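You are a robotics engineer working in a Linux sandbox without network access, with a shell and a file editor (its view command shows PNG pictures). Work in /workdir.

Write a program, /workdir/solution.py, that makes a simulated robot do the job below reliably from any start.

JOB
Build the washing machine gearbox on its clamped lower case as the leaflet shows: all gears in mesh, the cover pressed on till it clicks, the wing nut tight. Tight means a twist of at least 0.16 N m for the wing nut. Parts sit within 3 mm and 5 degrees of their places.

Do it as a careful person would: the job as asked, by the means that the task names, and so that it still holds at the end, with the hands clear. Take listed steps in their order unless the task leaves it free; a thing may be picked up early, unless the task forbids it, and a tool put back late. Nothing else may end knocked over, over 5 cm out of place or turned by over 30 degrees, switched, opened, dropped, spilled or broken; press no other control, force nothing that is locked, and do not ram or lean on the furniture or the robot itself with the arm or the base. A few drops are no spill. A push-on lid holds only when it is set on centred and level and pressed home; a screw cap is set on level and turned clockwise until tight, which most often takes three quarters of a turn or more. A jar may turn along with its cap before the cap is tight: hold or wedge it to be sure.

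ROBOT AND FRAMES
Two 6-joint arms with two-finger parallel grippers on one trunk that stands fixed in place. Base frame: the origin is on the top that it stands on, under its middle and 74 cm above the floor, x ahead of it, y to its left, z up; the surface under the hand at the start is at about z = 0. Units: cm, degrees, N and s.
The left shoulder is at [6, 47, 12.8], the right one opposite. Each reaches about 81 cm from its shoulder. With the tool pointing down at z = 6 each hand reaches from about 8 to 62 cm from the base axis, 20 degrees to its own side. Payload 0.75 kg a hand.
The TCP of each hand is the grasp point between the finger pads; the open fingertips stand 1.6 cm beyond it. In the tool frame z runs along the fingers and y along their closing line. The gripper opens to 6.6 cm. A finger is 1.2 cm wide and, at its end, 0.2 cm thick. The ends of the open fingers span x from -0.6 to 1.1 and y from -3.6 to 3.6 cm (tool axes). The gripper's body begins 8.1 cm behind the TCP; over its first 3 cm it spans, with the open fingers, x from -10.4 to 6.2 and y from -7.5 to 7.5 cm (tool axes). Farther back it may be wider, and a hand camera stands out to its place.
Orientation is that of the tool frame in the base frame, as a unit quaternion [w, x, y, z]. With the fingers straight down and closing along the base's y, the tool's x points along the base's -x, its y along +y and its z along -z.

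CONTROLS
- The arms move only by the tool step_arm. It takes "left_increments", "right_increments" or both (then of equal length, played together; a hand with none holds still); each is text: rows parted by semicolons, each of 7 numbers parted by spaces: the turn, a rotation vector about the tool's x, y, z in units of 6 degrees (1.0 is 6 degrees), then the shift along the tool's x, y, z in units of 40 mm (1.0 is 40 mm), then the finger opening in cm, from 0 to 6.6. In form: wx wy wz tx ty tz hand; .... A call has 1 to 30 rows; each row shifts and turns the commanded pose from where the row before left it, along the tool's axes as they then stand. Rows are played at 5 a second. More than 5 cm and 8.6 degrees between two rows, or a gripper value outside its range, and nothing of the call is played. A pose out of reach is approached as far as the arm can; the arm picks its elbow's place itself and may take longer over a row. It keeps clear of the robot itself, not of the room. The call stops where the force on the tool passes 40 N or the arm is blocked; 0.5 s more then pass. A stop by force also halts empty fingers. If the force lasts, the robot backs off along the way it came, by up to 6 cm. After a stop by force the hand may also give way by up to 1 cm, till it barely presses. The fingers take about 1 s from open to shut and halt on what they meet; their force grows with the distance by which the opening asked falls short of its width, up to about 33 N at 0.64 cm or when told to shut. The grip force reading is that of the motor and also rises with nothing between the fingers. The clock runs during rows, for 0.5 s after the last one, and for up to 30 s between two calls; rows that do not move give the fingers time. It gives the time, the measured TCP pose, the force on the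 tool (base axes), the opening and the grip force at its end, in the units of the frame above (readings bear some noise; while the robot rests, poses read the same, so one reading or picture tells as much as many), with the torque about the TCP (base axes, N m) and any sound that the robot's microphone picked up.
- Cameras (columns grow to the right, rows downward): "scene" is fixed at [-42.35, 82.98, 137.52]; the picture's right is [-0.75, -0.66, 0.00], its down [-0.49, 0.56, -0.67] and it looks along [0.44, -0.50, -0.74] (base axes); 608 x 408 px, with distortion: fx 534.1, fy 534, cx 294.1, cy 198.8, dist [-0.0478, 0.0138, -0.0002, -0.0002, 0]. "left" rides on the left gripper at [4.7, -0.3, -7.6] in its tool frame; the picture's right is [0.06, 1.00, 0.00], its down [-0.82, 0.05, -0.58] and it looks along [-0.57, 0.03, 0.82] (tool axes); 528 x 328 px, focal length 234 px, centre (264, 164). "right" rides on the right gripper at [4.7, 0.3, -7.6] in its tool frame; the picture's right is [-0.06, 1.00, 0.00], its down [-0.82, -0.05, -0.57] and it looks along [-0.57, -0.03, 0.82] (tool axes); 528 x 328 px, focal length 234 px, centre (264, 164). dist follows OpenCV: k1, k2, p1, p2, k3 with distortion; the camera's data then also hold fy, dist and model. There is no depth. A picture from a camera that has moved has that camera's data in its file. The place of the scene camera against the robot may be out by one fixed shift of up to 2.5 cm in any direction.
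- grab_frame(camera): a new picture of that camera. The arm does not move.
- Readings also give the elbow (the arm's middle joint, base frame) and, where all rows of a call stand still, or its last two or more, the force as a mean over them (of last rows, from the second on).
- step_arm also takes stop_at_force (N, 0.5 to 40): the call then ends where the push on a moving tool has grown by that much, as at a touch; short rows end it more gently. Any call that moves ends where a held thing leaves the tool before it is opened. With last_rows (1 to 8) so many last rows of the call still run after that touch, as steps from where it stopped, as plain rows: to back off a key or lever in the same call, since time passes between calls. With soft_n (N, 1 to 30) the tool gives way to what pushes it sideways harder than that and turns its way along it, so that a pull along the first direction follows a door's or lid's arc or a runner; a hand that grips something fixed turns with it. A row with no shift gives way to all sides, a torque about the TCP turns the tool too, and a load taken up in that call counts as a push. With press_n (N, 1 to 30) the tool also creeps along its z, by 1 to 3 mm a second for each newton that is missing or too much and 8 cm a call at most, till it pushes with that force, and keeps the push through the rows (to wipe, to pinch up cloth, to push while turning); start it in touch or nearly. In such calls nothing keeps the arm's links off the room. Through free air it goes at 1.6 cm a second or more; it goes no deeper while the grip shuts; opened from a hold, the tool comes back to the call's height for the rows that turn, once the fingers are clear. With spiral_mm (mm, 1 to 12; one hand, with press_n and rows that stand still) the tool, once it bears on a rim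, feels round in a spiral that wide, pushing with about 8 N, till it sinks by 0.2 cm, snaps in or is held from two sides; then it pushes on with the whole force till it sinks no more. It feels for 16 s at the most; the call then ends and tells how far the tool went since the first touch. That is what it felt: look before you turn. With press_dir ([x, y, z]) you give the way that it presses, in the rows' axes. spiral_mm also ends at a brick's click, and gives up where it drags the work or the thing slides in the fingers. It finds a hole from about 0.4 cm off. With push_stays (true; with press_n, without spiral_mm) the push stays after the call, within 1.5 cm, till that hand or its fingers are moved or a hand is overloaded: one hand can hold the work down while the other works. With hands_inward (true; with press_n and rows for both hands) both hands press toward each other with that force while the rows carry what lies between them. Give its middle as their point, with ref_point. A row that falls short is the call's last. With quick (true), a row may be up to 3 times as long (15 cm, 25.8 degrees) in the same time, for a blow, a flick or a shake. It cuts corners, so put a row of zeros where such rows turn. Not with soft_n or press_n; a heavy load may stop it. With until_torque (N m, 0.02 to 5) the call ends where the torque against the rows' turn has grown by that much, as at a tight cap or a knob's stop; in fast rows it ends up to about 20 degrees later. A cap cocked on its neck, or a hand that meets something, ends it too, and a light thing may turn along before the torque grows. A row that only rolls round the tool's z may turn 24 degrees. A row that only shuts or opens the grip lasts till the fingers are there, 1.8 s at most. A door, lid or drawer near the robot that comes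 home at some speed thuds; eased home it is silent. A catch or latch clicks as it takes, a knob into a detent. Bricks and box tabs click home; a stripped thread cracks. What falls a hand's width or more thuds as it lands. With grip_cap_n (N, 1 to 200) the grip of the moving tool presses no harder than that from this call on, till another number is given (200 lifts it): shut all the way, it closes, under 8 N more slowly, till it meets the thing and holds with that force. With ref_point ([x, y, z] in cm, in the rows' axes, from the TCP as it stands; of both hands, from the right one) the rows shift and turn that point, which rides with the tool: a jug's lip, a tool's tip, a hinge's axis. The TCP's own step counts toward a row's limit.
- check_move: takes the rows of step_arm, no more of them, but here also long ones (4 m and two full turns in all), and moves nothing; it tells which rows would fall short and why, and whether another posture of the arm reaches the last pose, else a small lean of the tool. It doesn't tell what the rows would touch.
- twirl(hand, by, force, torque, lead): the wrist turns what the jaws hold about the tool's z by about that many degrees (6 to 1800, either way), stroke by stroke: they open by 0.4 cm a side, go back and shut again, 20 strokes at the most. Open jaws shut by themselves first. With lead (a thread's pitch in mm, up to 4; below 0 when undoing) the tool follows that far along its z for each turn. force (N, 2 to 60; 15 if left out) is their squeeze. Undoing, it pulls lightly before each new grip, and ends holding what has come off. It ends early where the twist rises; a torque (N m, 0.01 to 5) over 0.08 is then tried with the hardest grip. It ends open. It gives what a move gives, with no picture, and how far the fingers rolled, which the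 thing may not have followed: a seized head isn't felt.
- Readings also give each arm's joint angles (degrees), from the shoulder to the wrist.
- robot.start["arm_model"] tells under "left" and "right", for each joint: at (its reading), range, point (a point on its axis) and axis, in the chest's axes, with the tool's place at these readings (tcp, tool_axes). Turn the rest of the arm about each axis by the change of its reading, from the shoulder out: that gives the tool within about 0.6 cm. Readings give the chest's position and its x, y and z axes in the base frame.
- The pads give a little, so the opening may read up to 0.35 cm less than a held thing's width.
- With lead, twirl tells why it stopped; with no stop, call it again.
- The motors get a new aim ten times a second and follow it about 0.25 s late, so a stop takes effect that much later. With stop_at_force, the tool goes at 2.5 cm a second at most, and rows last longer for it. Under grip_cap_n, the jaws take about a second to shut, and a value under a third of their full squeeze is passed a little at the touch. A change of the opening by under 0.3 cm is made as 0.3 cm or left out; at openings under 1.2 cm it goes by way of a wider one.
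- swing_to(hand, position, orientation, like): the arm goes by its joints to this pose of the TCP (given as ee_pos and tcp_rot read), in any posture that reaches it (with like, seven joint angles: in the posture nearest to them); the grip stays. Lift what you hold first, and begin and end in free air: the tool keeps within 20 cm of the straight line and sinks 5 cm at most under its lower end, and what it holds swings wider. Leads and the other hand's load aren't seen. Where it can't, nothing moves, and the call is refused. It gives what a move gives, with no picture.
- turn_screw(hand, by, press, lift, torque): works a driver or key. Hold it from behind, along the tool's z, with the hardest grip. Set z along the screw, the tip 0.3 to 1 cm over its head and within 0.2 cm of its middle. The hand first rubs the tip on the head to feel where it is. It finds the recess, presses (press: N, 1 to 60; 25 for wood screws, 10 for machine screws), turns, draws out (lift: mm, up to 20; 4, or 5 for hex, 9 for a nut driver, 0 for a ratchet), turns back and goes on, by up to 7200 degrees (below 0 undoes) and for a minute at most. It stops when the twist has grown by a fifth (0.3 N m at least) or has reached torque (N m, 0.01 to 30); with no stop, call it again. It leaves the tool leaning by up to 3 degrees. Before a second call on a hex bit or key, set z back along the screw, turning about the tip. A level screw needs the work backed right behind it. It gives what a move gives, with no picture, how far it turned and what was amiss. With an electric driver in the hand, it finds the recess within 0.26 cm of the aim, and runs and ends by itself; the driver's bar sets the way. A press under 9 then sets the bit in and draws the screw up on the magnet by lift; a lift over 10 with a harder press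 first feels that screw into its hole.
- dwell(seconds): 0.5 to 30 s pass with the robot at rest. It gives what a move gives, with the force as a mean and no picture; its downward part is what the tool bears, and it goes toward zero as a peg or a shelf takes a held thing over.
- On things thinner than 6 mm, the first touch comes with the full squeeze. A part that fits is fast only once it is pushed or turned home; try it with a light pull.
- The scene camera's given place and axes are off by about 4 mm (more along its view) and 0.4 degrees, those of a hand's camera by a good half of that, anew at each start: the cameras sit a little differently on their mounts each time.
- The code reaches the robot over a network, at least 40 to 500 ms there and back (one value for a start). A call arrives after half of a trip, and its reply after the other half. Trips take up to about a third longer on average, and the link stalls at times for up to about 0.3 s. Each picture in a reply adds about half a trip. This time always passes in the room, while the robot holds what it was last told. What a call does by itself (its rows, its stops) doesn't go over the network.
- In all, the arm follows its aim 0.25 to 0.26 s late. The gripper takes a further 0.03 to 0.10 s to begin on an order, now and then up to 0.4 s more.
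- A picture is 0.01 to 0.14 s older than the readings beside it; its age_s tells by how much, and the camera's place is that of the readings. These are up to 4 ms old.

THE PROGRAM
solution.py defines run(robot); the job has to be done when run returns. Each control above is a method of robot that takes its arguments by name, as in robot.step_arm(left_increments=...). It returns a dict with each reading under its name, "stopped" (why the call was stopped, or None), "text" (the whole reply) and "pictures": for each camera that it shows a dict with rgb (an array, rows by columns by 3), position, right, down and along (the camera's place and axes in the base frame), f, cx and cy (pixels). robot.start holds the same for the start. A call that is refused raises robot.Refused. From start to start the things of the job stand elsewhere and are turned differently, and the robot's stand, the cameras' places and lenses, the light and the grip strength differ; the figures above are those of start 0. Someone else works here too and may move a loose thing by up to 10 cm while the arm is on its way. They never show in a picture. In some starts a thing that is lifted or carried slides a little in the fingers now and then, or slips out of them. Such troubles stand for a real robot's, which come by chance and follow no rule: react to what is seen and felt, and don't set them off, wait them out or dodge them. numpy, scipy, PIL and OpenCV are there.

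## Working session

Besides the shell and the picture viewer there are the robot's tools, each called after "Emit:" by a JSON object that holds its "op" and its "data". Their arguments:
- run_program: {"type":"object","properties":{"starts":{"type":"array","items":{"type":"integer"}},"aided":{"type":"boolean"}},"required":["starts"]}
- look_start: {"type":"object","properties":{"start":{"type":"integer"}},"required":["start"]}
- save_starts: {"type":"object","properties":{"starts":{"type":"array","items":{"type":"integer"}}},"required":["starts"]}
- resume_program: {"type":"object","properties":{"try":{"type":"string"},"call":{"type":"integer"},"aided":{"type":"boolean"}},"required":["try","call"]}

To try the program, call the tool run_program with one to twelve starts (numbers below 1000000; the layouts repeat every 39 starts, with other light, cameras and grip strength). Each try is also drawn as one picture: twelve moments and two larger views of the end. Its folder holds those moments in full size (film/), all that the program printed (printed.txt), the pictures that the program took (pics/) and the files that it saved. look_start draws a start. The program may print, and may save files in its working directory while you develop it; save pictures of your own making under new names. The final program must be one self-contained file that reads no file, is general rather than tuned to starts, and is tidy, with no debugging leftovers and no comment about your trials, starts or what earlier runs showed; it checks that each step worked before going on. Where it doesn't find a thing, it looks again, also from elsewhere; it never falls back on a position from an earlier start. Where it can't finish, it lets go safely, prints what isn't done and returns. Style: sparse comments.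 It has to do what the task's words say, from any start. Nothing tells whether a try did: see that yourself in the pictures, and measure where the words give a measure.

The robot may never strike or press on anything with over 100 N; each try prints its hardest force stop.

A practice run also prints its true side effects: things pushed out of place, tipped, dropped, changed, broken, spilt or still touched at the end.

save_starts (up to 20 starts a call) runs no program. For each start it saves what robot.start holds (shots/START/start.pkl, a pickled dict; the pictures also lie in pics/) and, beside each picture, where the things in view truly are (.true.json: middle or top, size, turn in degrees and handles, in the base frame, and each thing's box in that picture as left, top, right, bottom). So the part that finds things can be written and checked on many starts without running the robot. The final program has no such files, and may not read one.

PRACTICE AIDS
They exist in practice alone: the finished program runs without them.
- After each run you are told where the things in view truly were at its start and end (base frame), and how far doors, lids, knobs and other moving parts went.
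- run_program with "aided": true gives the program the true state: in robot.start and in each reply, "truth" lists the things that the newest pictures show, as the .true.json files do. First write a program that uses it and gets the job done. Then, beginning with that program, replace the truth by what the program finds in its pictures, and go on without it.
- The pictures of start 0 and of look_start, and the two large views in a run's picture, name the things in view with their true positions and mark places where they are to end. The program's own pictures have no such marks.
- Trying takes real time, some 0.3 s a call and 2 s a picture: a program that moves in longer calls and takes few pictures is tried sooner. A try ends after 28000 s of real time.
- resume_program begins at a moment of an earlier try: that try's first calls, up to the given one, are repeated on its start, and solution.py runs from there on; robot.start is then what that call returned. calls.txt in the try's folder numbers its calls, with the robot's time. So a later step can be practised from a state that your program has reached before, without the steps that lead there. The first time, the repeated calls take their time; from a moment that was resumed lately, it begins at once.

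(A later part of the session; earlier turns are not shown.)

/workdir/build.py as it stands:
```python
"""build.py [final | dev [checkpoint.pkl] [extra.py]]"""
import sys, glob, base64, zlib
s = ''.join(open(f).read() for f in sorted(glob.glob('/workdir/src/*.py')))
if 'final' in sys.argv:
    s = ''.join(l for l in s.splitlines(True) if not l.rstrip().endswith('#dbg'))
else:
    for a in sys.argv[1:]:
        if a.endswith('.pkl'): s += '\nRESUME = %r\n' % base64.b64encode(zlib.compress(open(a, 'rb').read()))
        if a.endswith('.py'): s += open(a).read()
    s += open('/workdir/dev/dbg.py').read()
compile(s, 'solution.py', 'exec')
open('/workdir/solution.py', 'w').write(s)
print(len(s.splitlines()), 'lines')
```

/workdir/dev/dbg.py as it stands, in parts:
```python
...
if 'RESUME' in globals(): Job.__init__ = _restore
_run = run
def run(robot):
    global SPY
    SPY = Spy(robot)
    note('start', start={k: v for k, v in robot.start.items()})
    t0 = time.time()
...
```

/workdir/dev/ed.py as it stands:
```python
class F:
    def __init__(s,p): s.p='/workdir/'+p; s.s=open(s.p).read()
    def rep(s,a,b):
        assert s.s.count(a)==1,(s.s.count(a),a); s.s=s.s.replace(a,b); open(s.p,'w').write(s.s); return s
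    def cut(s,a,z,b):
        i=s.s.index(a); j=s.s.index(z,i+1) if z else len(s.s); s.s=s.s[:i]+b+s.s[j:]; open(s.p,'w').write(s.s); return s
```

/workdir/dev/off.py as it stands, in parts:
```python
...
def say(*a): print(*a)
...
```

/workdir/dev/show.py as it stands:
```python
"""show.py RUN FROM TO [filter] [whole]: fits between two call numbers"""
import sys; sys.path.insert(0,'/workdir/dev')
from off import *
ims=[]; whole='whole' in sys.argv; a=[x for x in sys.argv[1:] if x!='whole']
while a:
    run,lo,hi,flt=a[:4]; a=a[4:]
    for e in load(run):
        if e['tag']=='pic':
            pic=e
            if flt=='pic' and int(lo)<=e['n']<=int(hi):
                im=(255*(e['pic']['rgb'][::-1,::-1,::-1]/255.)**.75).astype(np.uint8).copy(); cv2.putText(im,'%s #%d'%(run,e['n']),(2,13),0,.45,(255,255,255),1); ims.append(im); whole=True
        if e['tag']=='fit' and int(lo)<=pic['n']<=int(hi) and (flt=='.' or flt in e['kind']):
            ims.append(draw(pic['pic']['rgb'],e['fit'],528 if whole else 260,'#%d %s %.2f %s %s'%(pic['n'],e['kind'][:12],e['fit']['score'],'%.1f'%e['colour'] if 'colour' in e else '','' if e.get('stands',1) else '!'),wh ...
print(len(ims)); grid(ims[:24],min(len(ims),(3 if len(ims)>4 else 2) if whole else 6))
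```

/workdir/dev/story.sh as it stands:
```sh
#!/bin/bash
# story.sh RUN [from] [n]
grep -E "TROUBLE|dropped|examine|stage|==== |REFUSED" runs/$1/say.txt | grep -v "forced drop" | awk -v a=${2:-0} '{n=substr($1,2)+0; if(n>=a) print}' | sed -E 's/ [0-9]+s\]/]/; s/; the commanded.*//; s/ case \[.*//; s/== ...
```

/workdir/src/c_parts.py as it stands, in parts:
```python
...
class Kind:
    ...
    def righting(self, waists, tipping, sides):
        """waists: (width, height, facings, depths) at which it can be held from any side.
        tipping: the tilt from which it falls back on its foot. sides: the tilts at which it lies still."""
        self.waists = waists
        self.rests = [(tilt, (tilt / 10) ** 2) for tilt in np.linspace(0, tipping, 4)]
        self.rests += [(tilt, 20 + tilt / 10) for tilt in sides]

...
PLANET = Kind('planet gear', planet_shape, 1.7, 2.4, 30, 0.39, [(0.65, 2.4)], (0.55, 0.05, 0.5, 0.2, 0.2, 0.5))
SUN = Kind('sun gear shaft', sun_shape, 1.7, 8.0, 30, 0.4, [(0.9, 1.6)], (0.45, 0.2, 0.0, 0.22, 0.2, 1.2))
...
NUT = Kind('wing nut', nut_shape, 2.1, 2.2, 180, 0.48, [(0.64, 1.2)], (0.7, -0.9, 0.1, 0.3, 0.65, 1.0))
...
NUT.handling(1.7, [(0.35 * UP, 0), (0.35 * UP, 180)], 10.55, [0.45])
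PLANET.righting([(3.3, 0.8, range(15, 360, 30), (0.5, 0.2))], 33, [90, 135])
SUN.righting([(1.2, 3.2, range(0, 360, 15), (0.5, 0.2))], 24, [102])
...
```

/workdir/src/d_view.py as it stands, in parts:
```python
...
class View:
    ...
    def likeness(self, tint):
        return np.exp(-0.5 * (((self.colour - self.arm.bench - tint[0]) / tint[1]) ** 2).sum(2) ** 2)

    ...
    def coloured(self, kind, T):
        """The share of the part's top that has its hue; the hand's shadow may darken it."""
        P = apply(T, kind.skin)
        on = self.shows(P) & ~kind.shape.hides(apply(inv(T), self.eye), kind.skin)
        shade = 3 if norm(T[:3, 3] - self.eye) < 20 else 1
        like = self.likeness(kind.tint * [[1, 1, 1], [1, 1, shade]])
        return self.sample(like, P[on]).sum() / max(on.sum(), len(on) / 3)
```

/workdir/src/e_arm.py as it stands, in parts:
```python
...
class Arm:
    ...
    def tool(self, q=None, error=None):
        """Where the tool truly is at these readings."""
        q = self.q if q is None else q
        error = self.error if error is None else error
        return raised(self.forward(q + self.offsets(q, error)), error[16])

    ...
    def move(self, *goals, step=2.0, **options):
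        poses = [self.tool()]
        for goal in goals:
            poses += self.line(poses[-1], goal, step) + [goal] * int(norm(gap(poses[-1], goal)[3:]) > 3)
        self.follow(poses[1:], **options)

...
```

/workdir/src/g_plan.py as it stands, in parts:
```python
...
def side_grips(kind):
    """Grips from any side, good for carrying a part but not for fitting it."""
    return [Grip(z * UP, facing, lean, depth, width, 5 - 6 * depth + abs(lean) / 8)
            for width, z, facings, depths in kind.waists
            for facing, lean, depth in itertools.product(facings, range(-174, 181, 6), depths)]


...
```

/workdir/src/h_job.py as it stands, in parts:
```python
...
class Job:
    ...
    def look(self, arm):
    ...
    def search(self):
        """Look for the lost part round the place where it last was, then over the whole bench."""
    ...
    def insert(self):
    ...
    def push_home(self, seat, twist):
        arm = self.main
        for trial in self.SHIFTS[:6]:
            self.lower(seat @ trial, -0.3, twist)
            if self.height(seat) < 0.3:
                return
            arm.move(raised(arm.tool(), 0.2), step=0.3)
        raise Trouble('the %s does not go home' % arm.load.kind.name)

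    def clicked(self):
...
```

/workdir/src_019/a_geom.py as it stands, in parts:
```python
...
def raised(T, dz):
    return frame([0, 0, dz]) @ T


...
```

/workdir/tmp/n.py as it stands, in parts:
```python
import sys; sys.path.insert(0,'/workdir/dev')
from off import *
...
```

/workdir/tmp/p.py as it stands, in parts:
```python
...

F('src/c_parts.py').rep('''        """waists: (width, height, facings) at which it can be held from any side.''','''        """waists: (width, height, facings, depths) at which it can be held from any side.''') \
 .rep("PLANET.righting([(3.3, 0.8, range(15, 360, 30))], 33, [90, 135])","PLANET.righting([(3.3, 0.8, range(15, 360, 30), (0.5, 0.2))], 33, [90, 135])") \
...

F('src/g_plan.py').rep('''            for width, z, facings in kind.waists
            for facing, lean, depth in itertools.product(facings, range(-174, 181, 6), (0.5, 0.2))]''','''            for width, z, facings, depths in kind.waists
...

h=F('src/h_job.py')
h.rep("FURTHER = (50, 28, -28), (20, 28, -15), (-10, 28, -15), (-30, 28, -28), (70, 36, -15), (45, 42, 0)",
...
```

View /workdir/tmp/a.png

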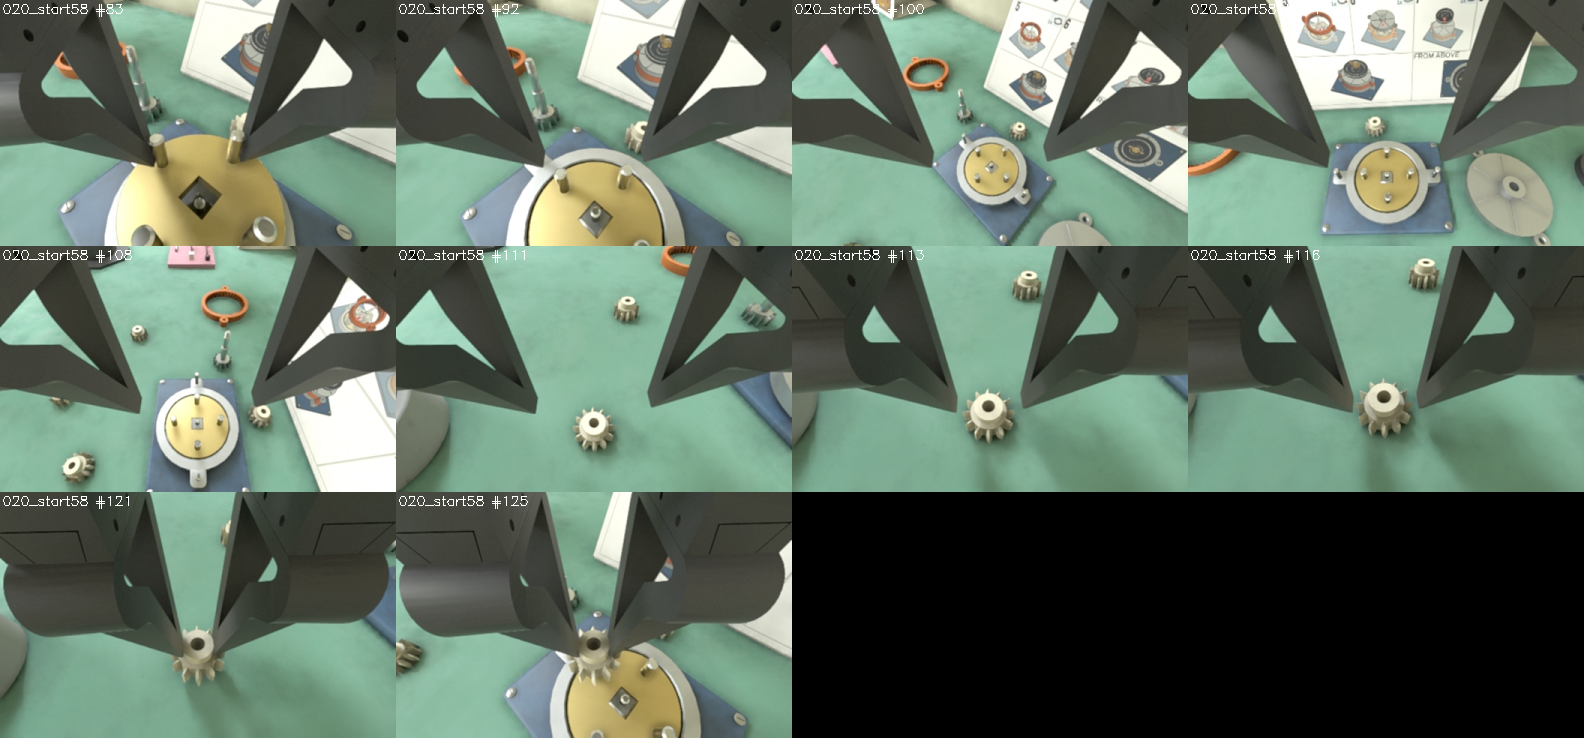

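```bash
cd /workdir; python3 - <<'E'
import sys; sys.path.insert(0,'/workdir/dev')
from ed import F
F('src/d_view.py').rep('''"""The share of the part's top that has its hue; the hand's shadow may darken it."""''','''"""The share of the part's top that has its hue; the hand's shadow may darken it, glare may bleach it."""''') \
 .rep("        like = self.likeness(kind.tint * [[1, 1, 1], [1, 1, shade]])\n","        like = np.maximum(self.likeness(kind.tint * [[1, 1, 1], [1, 1, shade]]), 0.6 * (self.rgb.max(2) > 250))\n")
c=F('src/c_parts.py')
c.rep("waists: (width, height, facings, depths) at which","waists: (width, height, facings, leans, depths) at which")
c.cut("PLANET.righting(","ORDER =",'''LEANS = range(-174, 181, 6)
PLANET.righting([(3.3, 0.8, range(15, 360, 30), LEANS, (0.5, 0.2))], 33, [90, 135])
SUN.righting([(1.2, 3.2, range(0, 360, 15), LEANS, (0.5, 0.2))], 24, [102])
NUT.righting([(4.1, 1.6, (90, 270), LEANS, (0.5, 0.2)), (1.7, 0.6, (0, 180), LEANS, (0.5, 0.2)),
              (4.0, 1.6, (73, 107, 253, 287), [a for a in LEANS if 54 <= abs(a) <= 126], (0.8, 0.6))], 35, [90])
''')
F('src/g_plan.py').rep("for width, z, facings, depths in kind.waists","for width, z, *ways in kind.waists").rep("itertools.product(facings, range(-174, 181, 6), depths)","itertools.product(*ways)")
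F('dev/dbg.py').rep("_run = run\n","_run = run\n_print = print\ndef print(*a, **k):\n    if a[0] != 'Trouble:' or 'DROP' not in globals(): _print(*a, **k)\n")
E
python3 tmp/n.py | tail -2; python3 build.py dev/e9.py
```

```text
right 52 [(15, -90, 4.0), (16, -84, 4.0), (16, 90, 4.0), (16, -78, 4.0), (16, 60, 4.0), (16, 84, 4.0), (16, -72, 4.0), (17, 66, 4.0), (17, 78, 4.0), (17, 72, 4.0), (17, -66, 4.0), (17, -54, 4.0)]
left 52 [(15, -90, 4.0), (15, 90, 4.0), (16, 84, 4.0), (16, -84, 4.0), (16, 60, 4.0), (16, 78, 4.0), (16, 66, 4.0), (16, 72, 4.0), (16, -78, 4.0), (16, -54, 4.0), (17, -72, 4.0), (17, -60, 4.0)]
2085 lines
```

Emit:
{"op": "run_program", "data": {"starts": [16,17,18,7,8,5,43,45], "aided": true}}

```text
start 16: the program ran to its end; ended at 1911 s after 753 calls; force stops 0; side effects: none; picture: runs/021_start16/film.png
truly, at the start (base frame, cm): planet carrier middle [45.0, 9.7, 1.6], turned -86.0 degrees; planet gear middle [32.9, 17.3, 1.2], turned -37.0 degrees; planet gear middle [21.5, 1.9, 1.2], turned -53.0 degrees; planet gear middle [45.6, -19.0, 1.2], turned 164.0 degrees; planet gear middle [17.5, 17.6, 1.2], turned 72.0 degrees; sun gear shaft middle [26.7, 14.1, 4.0], turned 68.0 degrees; ring gear middle [50.8, 30.0, 0.8], turned 79.0 degrees; belt pulley middle [43.0, -34.1, 1.1], turned 87.0 degrees; gearbox cover middle [29.8, -25.4, 1.4], turned -103.0 degrees; wing nut middle [31.3, 5.4, 1.1], turned 26.0 degrees; buzzer middle [42.7, 45.5, 1.8], turned -90.0 degrees; white relay middle [37.7, 46.7, 1.9], turned -90.0 degrees; control card middle [42.7, 51.0, 2.5], turned -90.0 degrees; rectifier module middle [37.7, 53.0, 2.1], turned -90.0 degrees; ceramic fuse middle [32.7, 52.5, 2.1], turned -90.0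 degrees; pink parts block middle [37.7, 52.5, 1.2], turned -90.0 degrees
truly, at the end (base frame, cm): ring gear middle [38.7, -6.0, 3.8], turned 90.0 degrees; belt pulley middle [38.7, -6.0, 8.7], turned 77.0 degrees; gearbox cover middle [38.7, -6.0, 6.0], turned -90.0 degrees; wing nut middle [38.7, -6.0, 10.9], turned -151.0 degrees; pink parts block middle [37.7, 52.5, 1.2], turned -90.0 degrees; leaflet middle [62.5, -8.4, 13.3], turned -88.0 degrees
The gearbox is built.
wall 2705 cpu 403 pics 185

start 17: the program ran to its end; ended at 1599 s after 668 calls; force stops 0; side effects: none; picture: runs/021_start17/film.png
truly, at the start (base frame, cm): planet carrier middle [46.7, 7.1, 1.6], turned -76.0 degrees; planet gear middle [37.2, 27.3, 1.2], turned 20.0 degrees; planet gear middle [21.4, -22.3, 1.2], turned 153.0 degrees; planet gear middle [33.8, 1.5, 1.2], turned 161.0 degrees; planet gear middle [30.4, 17.0, 1.2], turned -130.0 degrees; ring gear middle [20.5, 2.1, 0.8], turned -70.0 degrees; belt pulley middle [39.2, -42.6, 1.1], turned 83.0 degrees; gearbox cover middle [43.9, -26.9, 1.4], turned -71.0 degrees; wing nut middle [14.9, -14.0, 1.1], turned 44.0 degrees; leaflet middle [64.4, -8.3, 13.3], turned -89.0 degrees; buzzer middle [42.7, 40.5, 1.8], turned -90.0 degrees; white relay middle [37.7, 41.7, 1.9], turned -90.0 degrees; control card middle [42.7, 46.0, 2.5], turned -90.0 degrees; ceramic fuse middle [32.7, 47.5, 2.1], turned -90.0 degrees; rectifier module middle [37.7, 48.0, 2.1], turned -90.0 degrees; pink parts block middle [37.7, 47.5, 1.2], turned -90.0 degrees
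truly, at the end (base frame, cm): sun gear shaft middle [38.7, -11.0, 7.0], turned -48.0 degrees; ring gear middle [38.7, -11.0, 3.8], turned -90.0 degrees; belt pulley middle [38.7, -11.0, 8.7], turned 104.0 degrees; gearbox cover middle [38.7, -11.0, 6.0], turned -90.0 degrees; wing nut middle [38.7, -11.0, 10.9], turned 26.0 degrees; black film capacitor middle [42.7, 53.0, 2.5], turned -90.0 degrees; pink parts block middle [37.7, 47.5, 1.2], turned -90.0 degrees; blue can capacitor middle [37.7, 53.7, 2.4], turned -90.0 degrees; leaflet middle [63.8, 73.0, 13.3], turned -90.0 degrees; leaflet middle [64.4, -8.3, 13.3], turned -89.0 degrees
The gearbox is built.
wall 2372 cpu 353 pics 158

start 18: the program ran to its end; ended at 2326 s after 641 calls; force stops 0; side effects: none; picture: runs/021_start18/film.png
truly, at the start (base frame, cm): planet carrier middle [17.4, -6.5, 1.6], turned 97.0 degrees; planet gear middle [37.1, 7.4, 1.2], turned 142.0 degrees; planet gear middle [25.4, 22.3, 1.2], turned 26.0 degrees; planet gear middle [28.5, -26.2, 1.2], turned 164.0 degrees; planet gear middle [49.9, -11.1, 1.2], turned -111.0 degrees; sun gear shaft middle [30.4, 11.6, 4.0], turned 52.0 degrees; ring gear middle [47.5, 23.4, 0.8], turned -16.0 degrees; belt pulley middle [49.3, -44.0, 1.1], turned -151.0 degrees; gearbox cover middle [42.4, -25.4, 1.4], turned -111.0 degrees; wing nut middle [17.1, -36.2, 1.1], turned -178.0 degrees; leaflet middle [64.6, -7.7, 13.3], turned -88.0 degrees; white relay middle [37.7, 46.7, 1.9], turned -90.0 degrees; buzzer middle [42.7, 45.5, 1.8], turned -90.0 degrees; control card middle [42.7, 51.0, 2.5], turned -90.0 degrees; ceramic fuse middle [32.7, 52.5, 2.1], turned -90.0 degrees; rectifier module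 middle [37.7, 53.0, 2.1], turned -90.0 degrees
truly, at the end (base frame, cm): planet carrier middle [38.7, -6.0, 3.8], turned 90.0 degrees; planet gear middle [35.7, -6.0, 4.2], turned 148.0 degrees; planet gear middle [38.7, -9.0, 4.2], turned -31.0 degrees; planet gear middle [38.7, -3.0, 4.2], turned 179.0 degrees; planet gear middle [41.7, -5.9, 4.2], turned -61.0 degrees; sun gear shaft middle [38.7, -6.0, 7.0], turned 33.0 degrees; ring gear middle [38.7, -6.0, 3.8], turned -90.0 degrees; belt pulley middle [49.3, -44.0, 1.1], turned -151.0 degrees; gearbox cover middle [45.1, -22.5, 1.4], turned -146.0 degrees; wing nut middle [17.1, -36.2, 1.1], turned -178.0 degrees; buzzer middle [42.7, 45.5, 1.8], turned -90.0 degrees; white relay middle [37.7, 46.7, 1.9], turned -90.0 degrees; control card middle [42.7, 51.0, 2.5], turned -90.0 degrees; pink parts block middle [37.7, 52.5, 1.2], turned -90.0 degrees; black film capacitor middle [42.7, 58.0, 2.5], turned -90.0 degrees; blue can capacitor middle [37.7, 58.7, 2.4], turned -90.0 degrees
Giving up: the cover is nowhere to be seen
Not done: fitting the cover, fitting the belt pulley, fitting the wing nut, pressing the cover home, tightening the wing nut
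wall 2976 cpu 944 pics 200

start 7: the program ran to its end; ended at 1766 s after 736 calls; force stops 0; side effects: none; picture: runs/021_start7/film.png
truly, at the start (base frame, cm): planet carrier middle [40.9, 4.2, 1.6], turned 84.0 degrees; planet gear middle [32.8, 14.4, 1.2], turned -18.0 degrees; planet gear middle [19.3, -12.2, 1.2], turned -117.0 degrees; planet gear middle [30.5, 30.7, 1.2], turned -175.0 degrees; planet gear middle [18.4, -5.9, 1.2], turned -45.0 degrees; sun gear shaft middle [16.6, 1.5, 4.0], turned -136.0 degrees; ring gear middle [46.3, 29.3, 0.8], turned -178.0 degrees; belt pulley middle [15.9, -27.2, 1.1], turned 75.0 degrees; gearbox cover middle [33.4, -32.6, 1.4], turned -116.0 degrees; wing nut middle [30.8, 1.1, 1.1], turned 153.0 degrees; leaflet middle [59.4, -9.1, 13.3], turned -90.0 degrees; buzzer middle [37.7, 40.5, 1.8], turned -90.0 degrees; white relay middle [32.7, 41.7, 1.9], turned -90.0 degrees; control card middle [37.7, 46.0, 2.5], turned -90.0 degrees
truly, at the end (base frame, cm): planet carrier middle [33.7, -11.0, 3.8], turned 88.0 degrees; planet gear middle [30.7, -10.9, 4.2], turned -80.0 degrees; planet gear middle [33.5, -14.0, 4.2], turned -110.0 degrees; planet gear middle [33.9, -8.0, 4.2], turned 10.0 degrees; sun gear shaft middle [33.7, -11.0, 7.0], turned -168.0 degrees; ring gear middle [33.7, -11.0, 3.8], turned -90.0 degrees; belt pulley middle [33.7, -11.0, 8.7], turned 30.0 degrees; gearbox cover middle [33.7, -11.0, 6.0], turned -90.0 degrees; wing nut middle [33.7, -11.0, 10.9], turned 19.0 degrees; rectifier module middle [32.7, 48.0, 2.1], turned -90.0 degrees; black film capacitor middle [37.7, 53.0, 2.5], turned -90.0 degrees; pink parts block middle [32.7, 47.5, 1.2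], turned -90.0 degrees; leaflet middle [58.8, 73.0, 13.3], turned -90.0 degrees; leaflet middle [59.4, -9.1, 13.3], turned -90.0 degrees
The gearbox is built.
wall 2726 cpu 467 pics 183

start 8: the program ran to its end; ended at 1977 s after 851 calls; force stops 0; side effects: none; picture: runs/021_start8/film.png
truly, at the start (base frame, cm): planet carrier middle [38.7, 11.3, 1.6], turned 0.0 degrees; planet gear middle [37.2, -0.6, 1.2], turned -177.0 degrees; planet gear middle [23.6, 3.1, 1.2], turned -27.0 degrees; planet gear middle [17.8, -15.9, 1.2], turned 152.0 degrees; planet gear middle [14.5, 5.4, 1.2], turned -114.0 degrees; sun gear shaft middle [26.5, 20.1, 4.0], turned -128.0 degrees; ring gear middle [40.7, 29.1, 0.8], turned 88.0 degrees; belt pulley middle [24.7, -52.7, 1.1], turned 47.0 degrees; gearbox cover middle [6.9, -26.7, 1.4], turned -80.0 degrees; wing nut middle [43.1, -30.0, 1.1], turned 130.0 degrees; leaflet middle [58.8, -11.0, 13.3], turned -90.0 degrees; buzzer middle [37.7, 40.5, 1.8], turned -90.0 degrees; white relay middle [32.7, 41.7, 1.9], turned -90.0 degrees; control card middle [37.7, 46.0, 2.5], turned -90.0 degrees; pink parts block middle [32.7, 47.5, 1.2], turned -90.0 degrees; blue can capacitor middle [32.7, 53.7, 2.4], turned -90.0 degrees
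truly, at the end (base frame, cm): planet carrier middle [33.7, -11.0, 3.8], turned -2.0 degrees; planet gear middle [30.7, -10.8, 4.2], turned -110.0 degrees; sun gear shaft middle [33.7, -11.0, 7.0], turned -168.0 degrees; ring gear middle [33.7, -11.0, 3.8], turned -90.0 degrees; belt pulley middle [33.7, -11.0, 8.7], turned 88.0 degrees; gearbox cover middle [33.7, -11.0, 6.0], turned -90.0 degrees; wing nut middle [33.7, -11.0, 10.9], turned 27.0 degrees; buzzer middle [37.7, 40.5, 1.8], turned -90.0 degrees; control card middle [37.7, 46.0, 2.5], turned -90.0 degrees; white relay middle [32.7, 41.7, 1.9], turned -90.0 degrees; rectifier module middle [32.7, 48.0, 2.1], turned -90.0 degrees; black film capacitor middle [37.7, 53.0, 2.5], turned -90.0 degrees; pink parts block middle [32.7, 47.5, 1.2], turned -90.0 degrees; blue can capacitor middle [32.7, 53.7, 2.4], turned -90.0 degrees; ceramic fuse middle [27.7, 47.5, 2.1], turned -90.0 degrees; leaflet middle [58.8, -11.0, 13.3], turned -90.0 degrees
The gearbox is built.
wall 2861 cpu 413 pics 208

start 5: the program ran to its end; ended at 1570 s after 390 calls; force stops 0; side effects: none; picture: runs/021_start5/film.png
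truly, at the start (base frame, cm): planet carrier middle [42.2, 1.4, 1.6], turned 82.0 degrees; planet gear middle [31.7, 9.6, 1.2], turned 72.0 degrees; planet gear middle [39.0, 11.1, 1.2], turned -69.0 degrees; planet gear middle [29.3, -25.1, 1.2], turned 99.0 degrees; planet gear middle [11.7, -11.5, 1.2], turned -146.0 degrees; sun gear shaft middle [28.4, -0.8, 4.0], turned 111.0 degrees; ring gear middle [41.9, 23.2, 0.8], turned -4.0 degrees; belt pulley middle [25.8, -38.8, 1.1], turned -24.0 degrees; gearbox cover middle [45.8, -35.7, 1.4], turned -90.0 degrees; wing nut middle [47.7, -24.8, 1.1], turned -127.0 degrees; buzzer middle [42.7, 35.5, 1.8], turned -90.0 degrees; white relay middle [37.7, 36.7, 1.9], turned -90.0 degrees; leaflet middle [64.0, -22.8, 13.3], turned -91.0 degrees; control card middle [42.7, 41.0, 2.5], turned -90.0 degrees; pink parts block middle [37.7, 42.5, 1.2], turned -90.0 degrees
truly, at the end (base frame, cm): planet carrier middle [38.5, -0.6, 1.6], turned -88.0 degrees; planet gear middle [31.7, 9.6, 1.2], turned 72.0 degrees; planet gear middle [39.0, 11.1, 1.2], turned -69.0 degrees; planet gear middle [29.3, -25.1, 1.2], turned 99.0 degrees; planet gear middle [11.7, -11.5, 1.2], turned -146.0 degrees; sun gear shaft middle [28.4, -0.8, 4.0], turned 111.0 degrees; ring gear middle [41.9, 23.2, 0.8], turned -4.0 degrees; belt pulley middle [25.8, -38.8, 1.1], turned -24.0 degrees; gearbox cover middle [45.8, -35.7, 1.4], turned -90.0 degrees; wing nut middle [47.7, -24.8, 1.1], turned -127.0 degrees; control card middle [42.7, 41.0, 2.5], turned -90.0 degrees; rectifier module middle [37.7, 43.0, 2.1], turned -90.0 degrees; black film capacitor middle [42.7, 48.0, 2.5], turned -90.0 degrees; white relay middle [37.7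, 36.7, 1.9], turned -90.0 degrees; buzzer middle [42.7, 35.5, 1.8], turned -90.0 degrees; blue can capacitor middle [37.7, 48.7, 2.4], turned -90.0 degrees
Giving up: the planet carrier is nowhere to be seen
Not done: fitting the planet carrier, fitting the planet gear, fitting the planet gear, fitting the planet gear, fitting the planet gear, fitting the sun gear shaft, fitting the ring gear, fitting the cover, fitting the belt pulley, fitting the wing nut, pressing the cover home, tightening the wing nut
wall 2221 cpu 710 pics 130

start 43: the program ran to its end; ended at 1702 s after 750 calls; force stops 0; side effects: none; picture: runs/021_start43/film.png
truly, at the start (base frame, cm): planet carrier middle [19.1, -18.3, 1.6], turned 96.0 degrees; planet gear middle [21.8, -7.0, 1.2], turned -151.0 degrees; planet gear middle [31.0, 0.0, 1.2], turned 17.0 degrees; planet gear middle [25.0, 2.1, 1.2], turned 95.0 degrees; planet gear middle [37.1, -12.0, 1.2], turned -135.0 degrees; sun gear shaft middle [28.1, -13.3, 4.0], turned 78.0 degrees; ring gear middle [47.6, 5.7, 0.8], turned 80.0 degrees; belt pulley middle [35.2, -60.0, 1.1], turned 55.0 degrees; gearbox cover middle [36.7, -42.4, 1.4], turned 139.0 degrees; wing nut middle [22.1, -52.3, 1.1], turned 6.0 degrees; white relay middle [37.7, 26.7, 1.9], turned -90.0 degrees; buzzer middle [42.7, 25.5, 1.8], turned -90.0 degrees; ceramic fuse middle [32.7, 32.5, 2.1], turned -90.0 degrees; rectifier module middle [37.7, 33.0, 2.1], turned -90.0 degrees; pink parts block middle [37.7, 32.5, 1.2], turned -90.0 degrees; blue can capacitor middle [37.7, 38.7, 2.4], turned -90.0 degrees
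truly, at the end (base frame, cm): planet carrier middle [38.7, -26.0, 3.8], turned 88.0 degrees; planet gear middle [38.8, -23.0, 4.2], turned 10.0 degrees; planet gear middle [41.7, -26.2, 4.2], turned 70.0 degrees; planet gear middle [35.7, -25.9, 4.2], turned -170.0 degrees; sun gear shaft middle [38.7, -26.0, 7.0], turned 102.0 degrees; ring gear middle [38.7, -26.0, 3.8], turned 90.0 degrees; belt pulley middle [38.7, -26.0, 8.7], turned 79.0 degrees; gearbox cover middle [38.7, -26.0, 6.0], turned 90.0 degrees; wing nut middle [38.7, -26.0, 10.9], turned 6.0 degrees; pink parts block middle [37.7, 32.5, 1.2], turned -90.0 degrees; buzzer middle [42.7, 25.5, 1.8], turned -90.0 degrees; leaflet middle [62.4, -27.2, 13.3], turned -97.0 degrees
The gearbox is built.
wall 2578 cpu 449 pics 183

start 45: the program ran to its end; ended at 1595 s after 686 calls; force stops 0; side effects: none; picture: runs/021_start45/film.png
truly, at the start (base frame, cm): planet carrier middle [22.7, -28.2, 1.6], turned 107.0 degrees; planet gear middle [29.7, -4.5, 1.2], turned 104.0 degrees; planet gear middle [32.7, 1.9, 1.2], turned -176.0 degrees; planet gear middle [38.3, 1.4, 1.2], turned -154.0 degrees; planet gear middle [19.1, -4.5, 1.2], turned -92.0 degrees; sun gear shaft middle [12.3, 8.3, 4.0], turned 168.0 degrees; ring gear middle [47.4, 17.6, 0.8], turned 70.0 degrees; belt pulley middle [26.0, -57.7, 1.1], turned -99.0 degrees; gearbox cover middle [40.1, -42.7, 1.4], turned -73.0 degrees; wing nut middle [18.3, -37.6, 1.1], turned 61.0 degrees; white relay middle [37.7, 31.7, 1.9], turned -90.0 degrees; buzzer middle [42.7, 30.5, 1.8], turned -90.0 degrees; leaflet middle [63.0, -18.8, 13.3], turned -92.0 degrees; ceramic fuse middle [32.7, 37.5, 2.1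], turned -90.0 degrees; control card middle [42.7, 36.0, 2.5], turned -90.0 degrees; rectifier module middle [37.7, 38.0, 2.1], turned -90.0 degrees
truly, at the end (base frame, cm): sun gear shaft middle [38.7, -21.0, 7.0], turned 132.0 degrees; ring gear middle [38.7, -21.0, 3.8], turned 90.0 degrees; belt pulley middle [38.7, -20.9, 8.7], turned -117.0 degrees; gearbox cover middle [38.7, -21.0, 6.0], turned 90.0 degrees; wing nut middle [38.7, -21.0, 10.9], turned 14.0 degrees; black film capacitor middle [42.7, 43.0, 2.5], turned -90.0 degrees; control card middle [42.7, 36.0, 2.5], turned -90.0 degrees; blue can capacitor middle [37.7, 43.7, 2.4], turned -90.0 degrees; rectifier module middle [37.7, 38.0, 2.1], turned -90.0 degrees; pink parts block middle [37.7, 37.5, 1.2], turned -90.0 degrees; ceramic fuse middle [32.7, 37.5, 2.1], turned -90.0 degrees; white relay middle [37.7, 31.7, 1.9], turned -90.0 degrees; buzzer middle [42.7, 30.5, 1.8], turned -90.0 degrees; leaflet middle [63.0, -18.8, 13.3], turned -92.0 degrees; leaflet middle [63.8, 63.0, 13.3], turned -90.0 degrees
The gearbox is built.
wall 2306 cpu 355 pics 172
```

```bash
cd /workdir; dev/story.sh 021_start5 0 22; echo; dev/story.sh 021_start18 0 200 | grep -A16 -m1 "== cover"
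```

```text
[30] == planet carrier
[43] dropped planet carrier from [ 39.4 -11.6 6.8]
[56] examine [ 38.6 -15.9 3. ] 0.0 [ 38.6 -15.9 3. ] {T [-0.1 15.3 -2.9] tilt 180/0.0 foot 0.0}
[62] examine [38.5 -4.5 1.5 ] 0.5 [38.5 -0.5 2.2] {T [-0.0 -0.0 -2.1] tilt 180/0.6 foot 0.0}
[68] examine [38.5 -0.5 3.0] 0.6 [38.5 -0.5 2.3] {T [-0.0 -0.0 -2.2] tilt 180/1.7 foot 0.0}
[68] == planet carrier
[77] TROUBLE the fingers did not close on the planet carrier as they should
[90] examine [38.8 -0.2 1.5 ] 0.5 [38.5 -0.5 2.2] {T [-0.1 -0.0 -2.2] tilt 180/2.0 foot 0.0}
[96] examine [35.4 -2.5 1.5 ] 0.4 [38.5 -0.6 2.3] {T [-0.1 -0. -2.2] tilt 180/2.1 foot 0.0}
[102] examine [39.1 -4.3 1.5 ] 0.4 [38.5 -0.5 2.2] {T [-0.0 -0.0 -2.2 ] tilt 180/0.0 foot 0.0}
[115] examine [43.0 -2.0 1.5 ] 0.5 [38.5 -0.6 2.2] {T [-0.0 -0.0 -2.2] tilt 180/0.7 foot 0.0}
[124] examine [39.9 5.4 1.5 ] 0.4 [38.5 -0.6 2.3 ] {T [-0.0 0.0 -2.2] tilt 180/1.0 foot 0.0}
[135] examine [46.4 -5.1 1.5 ] 0.5 [38.4 -0.5 2.3] {T [ 0.0 -0.0 -2.2] tilt 180/0.9 foot 0.0}
[135] == planet carrier
[145] TROUBLE the fingers did not close on the planet carrier as they should
[158] examine [38.7 -0.3 1.5 ] 0.4 [38.5 -0.5 2.3] {T [-0.1 -0.0 -2.3 ] tilt 180/2.5 foot 0.0}
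[164] examine [34.6 -1.2 1.5 ] 0.3 [38.5 -0.5 2.3 ] {T [-0.1 -0.0 -2.2] tilt 180/2.0 foot 0.0}
[170] examine [39.7 -4.4 1.5 ] 0.3 [38.5 -0.5 2.2] {T [-0.0 -0.0 -2.2] tilt 180/0.3 foot 0.0}
[179] examine [42.8 -0.4 1.5 ] 0.3 [38.5 -0.5 2.2] {T [-0.0 -0.0 -2.1] tilt 180/0.7 foot 0.0}
[191] examine [40.0 5.3 1.5 ] 0.3 [38.5 -0.5 2.2] {T [-0.0 -0.0 -2.2] tilt 180/0.5 foot 0.0}
[202] examine [46.1 -4.8 1.5 ] 0.4 [38.4 -0.5 2.2] {T [ 0.0 -0.0 -2.2] tilt 180/0.4 foot 0.0}
[212] examine [44.5 6.5 1.5 ] 0.3 [38.4 -0.5 2.4] {T [ 0. -0.0 -2.3] tilt 180/2.2 foot 0.0}

[345] == cover
[364] dropped cover from [38.8 -7.8 12.3]
[377] examine [38.5 -5.9 3. ] 0.0 [38.5 -5.9 3. ] {T [ 6.5 -16.5 -2.9] tilt 180/0.0 foot 0.0}
[383] examine [ 44.3 -14.9 1.5 ] 0.4 [ 44.8 -22.5 1.7] {T [ 0.1 0.1 -1.7] tilt 180/7.9 foot 0.0}
[389] examine [ 44.8 -22.6 2.7] 0.4 [ 44.8 -22.4 1.6] {T [ 0.3 0. -1.5] tilt 180/0.9 foot 0.0}
[395] examine [ 39.2 -18.1 1.5 ] 0.3 [ 45.0 -23.2 0.8 ] {T [-0.1 0.6 -0.7] tilt 180/11.4 foot 0.0}
[404] examine [ 37.5 -12.4 1.5 ] 0.3 [ 44.1 -22.5 2.5] {T [ 1.1 0.4 -2.4] tilt 180/16.9 foot 0.0}
[413] examine [ 48.9 -16.7 1.5 ] 0.4 [ 44.8 -22.5 1.7] {T [ 0.1 0.1 -1.6] tilt 180/4.4 foot 0.0}
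[419] examine [ 52.0 -19.8 1.5 ] 0.4 [ 44.8 -22.4 1.6] {T [ 0.2 0.0 -1.5] tilt 180/1.8 foot 0.0}
[428] examine [ 40.8 -23.5 1.5 ] 0.4 [ 44.8 -22.5 1.6] {T [ 0.3 0.0 -1.5] tilt 180/0.8 foot 0.0}
[434] examine [ 38.0 -26.7 1.5 ] 0.3 [ 44.7 -22.5 1.5] {T [ 0.1 0.0 -1.5 ] tilt 180/10.4 foot 0.0}
[440] examine [ 43.2 -27.1 1.5 ] 0.4 [ 44.8 -22.5 1.6] {T [ 0.2 0.0 -1.5] tilt 180/0.9 foot 0.0}
[458] examine [ 34.7 -29.3 1.5 ] 0.3 [ 45.2 -22.7 0.9] {T [-0.3 0.2 -0.8] tilt 180/6.0 foot 0.0}
[468] examine [ 32.6 -12.8 1.5 ] 0.2 [ 42.6 -21.8 7.1] {T [ 2.3 -1.6 -6.7] tilt 180/45.8 foot 0.0}
[499] == cover
[507] TROUBLE the cover is not where it was
[520] examine [ 45.5 -22.6 1.5 ] 0.2 [ 44.7 -22.3 1.7] {T [ 0.1 0.0 -1.6] tilt 180/14.3 foot 0.0}
```

```bash
cd /workdir; for s in 16 17 7 8 43 45; do echo "-- $s"; grep -E "TROUBLE|REFUSED" runs/021_start$s/say.txt | grep -v "forced drop" | cut -c1-130; done; cat runs/021_*/say.txt runs/017_*/say.txt | grep -o -i -E "heard[^']*" | sed -E 's/[0-9.]+//g' | sort | uniq -c | sort -rn | head; grep -h -E "dropped" runs/01[4-7]_*/say.txt | cut -c1-110
```

```text
-- 16
[69 215s] TROUBLE the planet gear is not where it was
[143 392s] TROUBLE the fingers did not close on the planet gear as they should
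-- 17
-- 7
[498 1214s] TROUBLE the right arm stopped: stopped in row 5 (right hand): the held thing left the tool; the commanded pose is now 
-- 8
[331 817s] TROUBLE the right arm stopped: stopped in row 5 (right hand): the held thing left the tool; the commanded pose is now t
[403 989s] TROUBLE the right arm stopped: stopped in row 5 (right hand): the held thing left the tool; the commanded pose is now t
[456 1102s] TROUBLE the cover does not go home
[596 1368s] TROUBLE the wing nut is not where it was
[641 1478s] TROUBLE the right arm stopped: stopped in row 3 (right hand): the held thing left the tool; the commanded pose is now 
-- 43
[436 1064s] TROUBLE the ring gear is not where it was
-- 45
[319 776s] TROUBLE the ring gear is not where it was
[472 1134s] TROUBLE the belt pulley is not where it was
     17 heard: snap
[239 561s] dropped sun gear shaft from [37.78 -5.24  6.36] case [38.42 -5.48]
[135 293s] dropped planet gear from [25.31 -5.96  4.1 ] case [28.26 -6.03]
[186 460s] dropped planet gear from [33.18 -2.98  6.57] case [38.64 -5.76]
[269 642s] dropped ring gear from [46.91 31.8   4.63] case [38.62 -5.73]
[71 172s] dropped planet gear from [ 42.2  -25.95   3.69] case [ 39.01 -26.05]
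[334 744s] dropped cover from [ 42.52 -29.91   6.13] case [ 39.34 -15.79]
[49 166s] dropped planet carrier from [30.62 15.05  4.47] case [38.63 -5.79]
[308 772s] dropped ring gear from [32.09 22.77  4.63] case [38.63 -5.74]
[357 890s] dropped ring gear from [24.19  0.27  4.52] case [38.62 -5.74]
```

```bash
cd /workdir; awk '{n=substr($1,2)+0; if(n>=425&&n<=500) print}' runs/021_start8/say.txt | sed -E 's/ +/ /g' | cut -c1-150 | head -40; echo; dev/story.sh 021_start8 560 16; echo; dev/story.sh 021_start16 100 12
```

```text
[425 1031s] width 2.55
[427 1033s] held 0.79 [ 0.12 0.13 1.01 0.02 -0.02 0.03] {T [-0.82 0.13 0.02] yaw -2 tilt 0/0.4 foot 1.3}
[430 1040s] line up [ 0.02 -0.24 0.45] {T [-0.68 -0.19 -0. ] yaw -1 tilt 1/0.3 foot 11.8}
[435 1048s] line up [-0.04 0.06 -0.04] {T [-0.72 -0.18 -0.01] yaw -1 tilt 0/0.0 foot 11.3}
[436 1052s] lower 5.80 -> 5.79 [-0.14 0.13 0.03 -0.11 -0.21] [0.4, -0.3, -1.6]
[438 1058s] lower 2.40 -> 2.38 [-0.22 -0.18 0.13 -0.06 -0.11] [-3.7, -4.4, -3.3]
[441 1063s] lower 0.35 -> 0.79 [0.03 0.01 0.54 0.05 0.02] [-1.5, -3.8, 5.5]
[444 1069s] lower 0.35 -> 0.38 [ 0.02 -0.23 0.16 0.11 0.02] [1.9, 0.3, 5.4]
[445 1072s] lower -0.30 -> 0.36 [0.39 0.03 0.44 0.1 0.05] [-4.0, -7.1, 6.4]
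[447 1078s] lower -0.30 -> 0.36 [ 0.33 0.12 0.43 -0.05 0.05] [-3.9, -6.3, 6.6]
[449 1083s] lower -0.30 -> 0.36 [ 0.02 -0.22 0.25 0.2 -0.03] [-7.5, -10.9, 5.6]
[451 1089s] lower -0.30 -> 0.36 [0.42 0.18 0.44 0.04 0.15] [-0.2, -2.7, 8.5]
[453 1094s] lower -0.30 -> 0.35 [-0.02 0.03 0.5 0.04 -0.06] [-5.5, -8.2, 2.0]
[455 1100s] lower -0.30 -> 0.36 [ 0.2 -0.09 0.52 0.16 0.09] [-4.4, -9.5, 7.2]
[456 1102s] TROUBLE the cover does not go home
[460 1110s] slid [ 0.01 0.32 -0.21 -0.06 0.02 -0.19]
[465 1118s] ==== checkpoint cover
[465 1118s] plan cover [ 15.37 -10.53] cost 0.0
[480 1149s] grasp cover right miss [-0.03 -0.09 -0.02] q [ 75. 14. 111. 1. 58. 3.] {T [-0.68 -0. 0.05] yaw -0 tilt 0/0.0 foot 0.0}
[481 1151s] width 2.55
[483 1153s] held 0.77 [ 0.07 0.18 1.34 0.03 -0.03 -0.01] {T [-0.68 0. 0.05] yaw -2 tilt 0/0.2 foot 1.3}
[486 1159s] line up [-0.09 -0.1 0.69] {T [-0.67 -0.22 0.06] yaw -1 tilt 0/0.1 foot 12.1}
[488 1162s] line up [-0.04 -0.05 -0.14] {T [-0.62 -0.17 -0.01] yaw -1 tilt 0/0.1 foot 11.3}
[489 1166s] lower 5.80 -> 5.48 [-0.16 -0.23 0.05 0.02 0.01] [-1.9, -3.9, -1.4]
[491 1171s] lower 2.40 -> 2.19 [ 0.11 -0.03 -0.01 0.02 0.05] [0.5, 0.0, -0.2]
[494 1177s] lower 0.35 -> 0.84 [0.16 0.24 0.42 0.02 0.09] [0.3, 0.5, 16.2]
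[499 1186s] lower 0.35 -> 0.29 [-0. -0.18 -0.02 0.11 0.01] [0.0, -2.4, 3.5]
[500 1189s] lower -0.30 -> 0.13 [ 0.16 -0.21 0.4 0.06 0.03] [0.3, -2.1, 13.5]

[571] == wing nut
[586] dropped wing nut from [ 36.9 -16.1 10.2]
[593] == wing nut
[596] TROUBLE the wing nut is not where it was
[609] examine [ 40.9 -28.7 1.5 ] 0.5 [ 40.5 -28.2 1.3] {T [-0.8 -0.2 0.0] tilt 124/122.9 foot -0.6}
[609] == wing nut
[609] stage right [ 38. -28.5] cost 49.2 lean -114 width 4.1 tilt 90
[630] stage right [ 35. -31.5] cost 28.0 lean -66 width 4.0 tilt 23
[641] TROUBLE the right arm stopped: stopped in row 3 (right hand): the held thing left the tool
[642] dropped wing nut from [ 38.3 -28.5 2.0]
[655] examine [ 37.3 -28.3 1.5 ] 0.7 [ 38.3 -28.2 1.2] {T [-0.8 -0.2 0.1] tilt 124/120.6 foot -0.6}
[655] == wing nut
[655] stage right [ 38. -28.5] cost 46.3 lean -102 width 4.1 tilt 90
[678] stage right [ 35. -31.5] cost 24.3 lean -66 width 4.0 tilt 23
[723] == tighten

[102] examine: in its seat {T [ 0.4 -0.0 0.0] tilt 0/0.5 foot 3.0}
[102] == planet gear
[122] dropped planet gear from [41.2 -6.0 5.6]
[135] examine: in its seat {T [ 0.4 -0.0 0.0] tilt 0/0.8 foot 3.0}
[135] == planet gear
[143] TROUBLE the fingers did not close on the planet gear as they should
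[151] == planet gear
[151] stage left [17. 1.5] cost 0.6 lean 0 width 1.7 tilt 0
[186] dropped planet gear from [35.3 -6.0 6.1]
[199] examine: in its seat {T [ 0.4 -0.0 0.1] tilt 0/1.0 foot 3.0}
[199] == planet gear
[199] stage left [23. 0.] cost 0.7 lean 0 width 1.7 tilt 0
```

```bash
cd /workdir; cat > tmp/h.py <<'E'
import re,glob,collections,sys
H=collections.defaultdict(list); S=collections.defaultdict(list); Z=collections.defaultdict(list)
for f in sorted(sum((glob.glob(f'/workdir/runs/{p}_*/say.txt') for p in sys.argv[1:]),[])):
    for l in open(f):
        m=re.search('checkpoint (.*)',l)
        if m: kind=m[1]; homed=False
        m=re.search(r'lower -0.30 -> ([-\d.]+)',l)
        if m: H[kind].append(float(m[1])); homed=True
        m=re.search(r'seated (.*?) ([\d.]+) \[(.*?)\]',l)
        if m and 'drive' not in m[1] and (homed or kind=='tighten'): S[m[1]].append(float(m[2])); Z[m[1]].append(round(float(m[3].split()[-1]),2)); homed=False
for k in H: print(k,'home',sorted(H[k])[-12:])
for k in S: print(k,'score',sorted(S[k])[:6],'z',sorted(Z[k])[:3],sorted(Z[k])[-6:])
E
python3 tmp/h.py 017 021; grep -E "^\[1(3[5-9]|4[0-3]) " runs/021_start16/say.txt | sed -E 's/ +/ /g' | cut -c1-170 | tail -4; python3 dev/show.py 021_start16 136 151 planet
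```

```text
planet carrier home [-0.04, -0.04, -0.04, -0.03, -0.03, -0.03, -0.02, -0.02, 0.0, 0.0, 0.02, 0.03]
planet gear home [0.1, 0.1, 0.1, 0.12, 0.14, 0.16, 0.18, 0.3, 0.33, 0.34, 0.34, 0.35]
sun gear shaft home [-0.06, -0.06, -0.05, -0.05, -0.03, -0.03, -0.02, -0.01, 0.0, 0.0, 0.04, 0.04]
ring gear home [-0.04, -0.02, -0.02, -0.02, -0.02, -0.01, 0.0, 0.01, 0.03, 0.04, 0.05, 0.07]
cover home [0.12, 0.13, 0.13, 0.13, 0.15, 0.15, 0.35, 0.36, 0.36, 0.36, 0.36, 0.36]
belt pulley home [-0.07, -0.03, -0.03, -0.01, -0.01, 0.04, 0.04, 0.05, 0.06, 0.1, 0.11, 0.13]
planet carrier score [0.68, 0.69, 0.7, 0.71, 0.71, 0.74] z [-0.07, -0.06, -0.04] [-0.01, 0.03, 0.05, 0.18, 0.25, 0.26]
planet gear score [0.56, 0.56, 0.58, 0.59, 0.59, 0.59] z [-0.03, -0.02, -0.01] [0.09, 0.1, 0.1, 0.11, 0.13, 0.17]
sun gear shaft score [0.52, 0.54, 0.54, 0.58, 0.6, 0.61] z [-0.07, -0.01, -0.01] [0.08, 0.08, 0.08, 0.11, 0.12, 0.14]
ring gear score [0.6, 0.61, 0.67, 0.67, 0.7, 0.71] z [-0.05, -0.03, -0.02] [0.04, 0.04, 0.05, 0.05, 0.05, 0.11]
cover score [0.73, 0.73, 0.75, 0.79, 0.79, 0.8] z [0.12, 0.12, 0.13] [0.14, 0.15, 0.16, 0.19, 0.19, 0.2]
belt pulley score [0.61, 0.68, 0.72, 0.75, 0.76, 0.77] z [-0.11, -0.09, -0.08] [-0.01, -0.0, 0.01, 0.03, 0.03, 0.03]
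wing nut score [0.64, 0.65, 0.66, 0.66, 0.66, 0.67] z [-0.1, -0.1, -0.1] [0.02, 0.02, 0.02, 0.03, 0.03, 0.04]
[135 373s] plan planet gear [17.07 17.61] cost 4.0
[142 389s] grasp planet gear right miss [-0. 0.01 0.08] q [81. 53. 45. -4. 57. 7.] {T [0.43 0.01 0. ] yaw 15 tilt 0/0.0 foot 0.0}
[143 392s] width 0.00
[143 392s] TROUBLE the fingers did not close on the planet gear as they should
8
```

View /workdir/tmp/a.png

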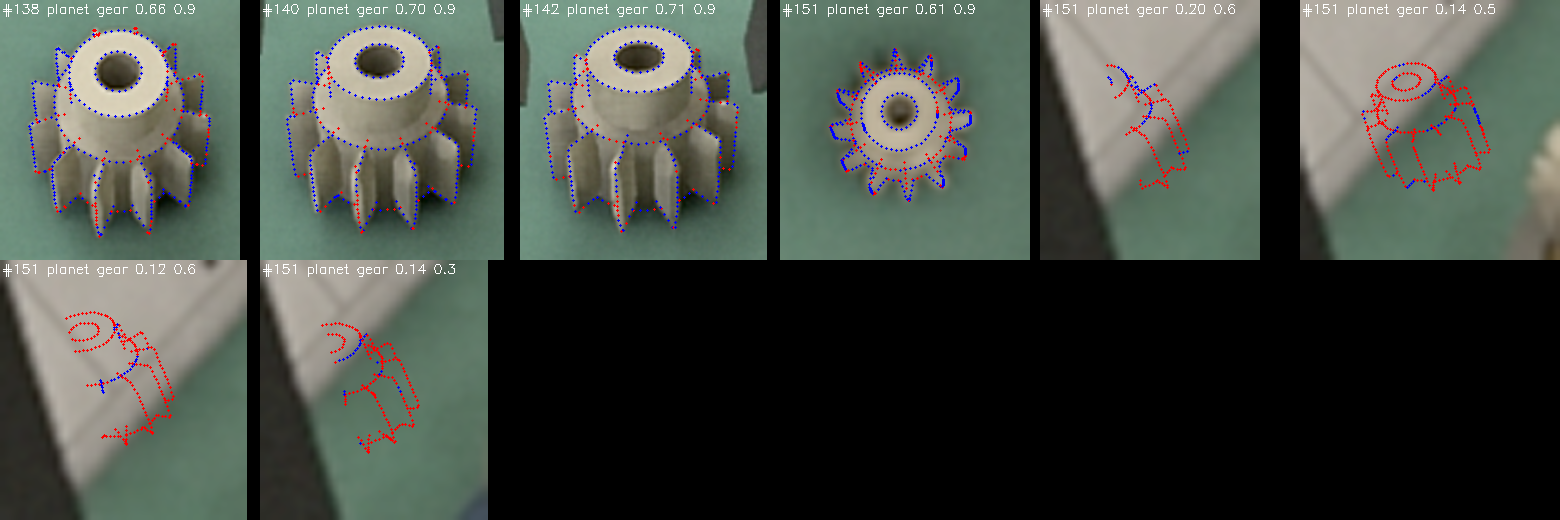

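```bash
cd /workdir; python3 - <<'E'
import sys; sys.path.insert(0,'/workdir/dev')
from ed import F
F('src/h_job.py').rep('''            arm.move(raised(arm.tool(), 0.2), step=0.3)
''','''            arm.move(raised(arm.tool(), 0.2), step=0.3)
            self.look(arm)
''')
E
rm -rf src_019; cp -r src src_022; python3 build.py
```

```text
2059 lines
```

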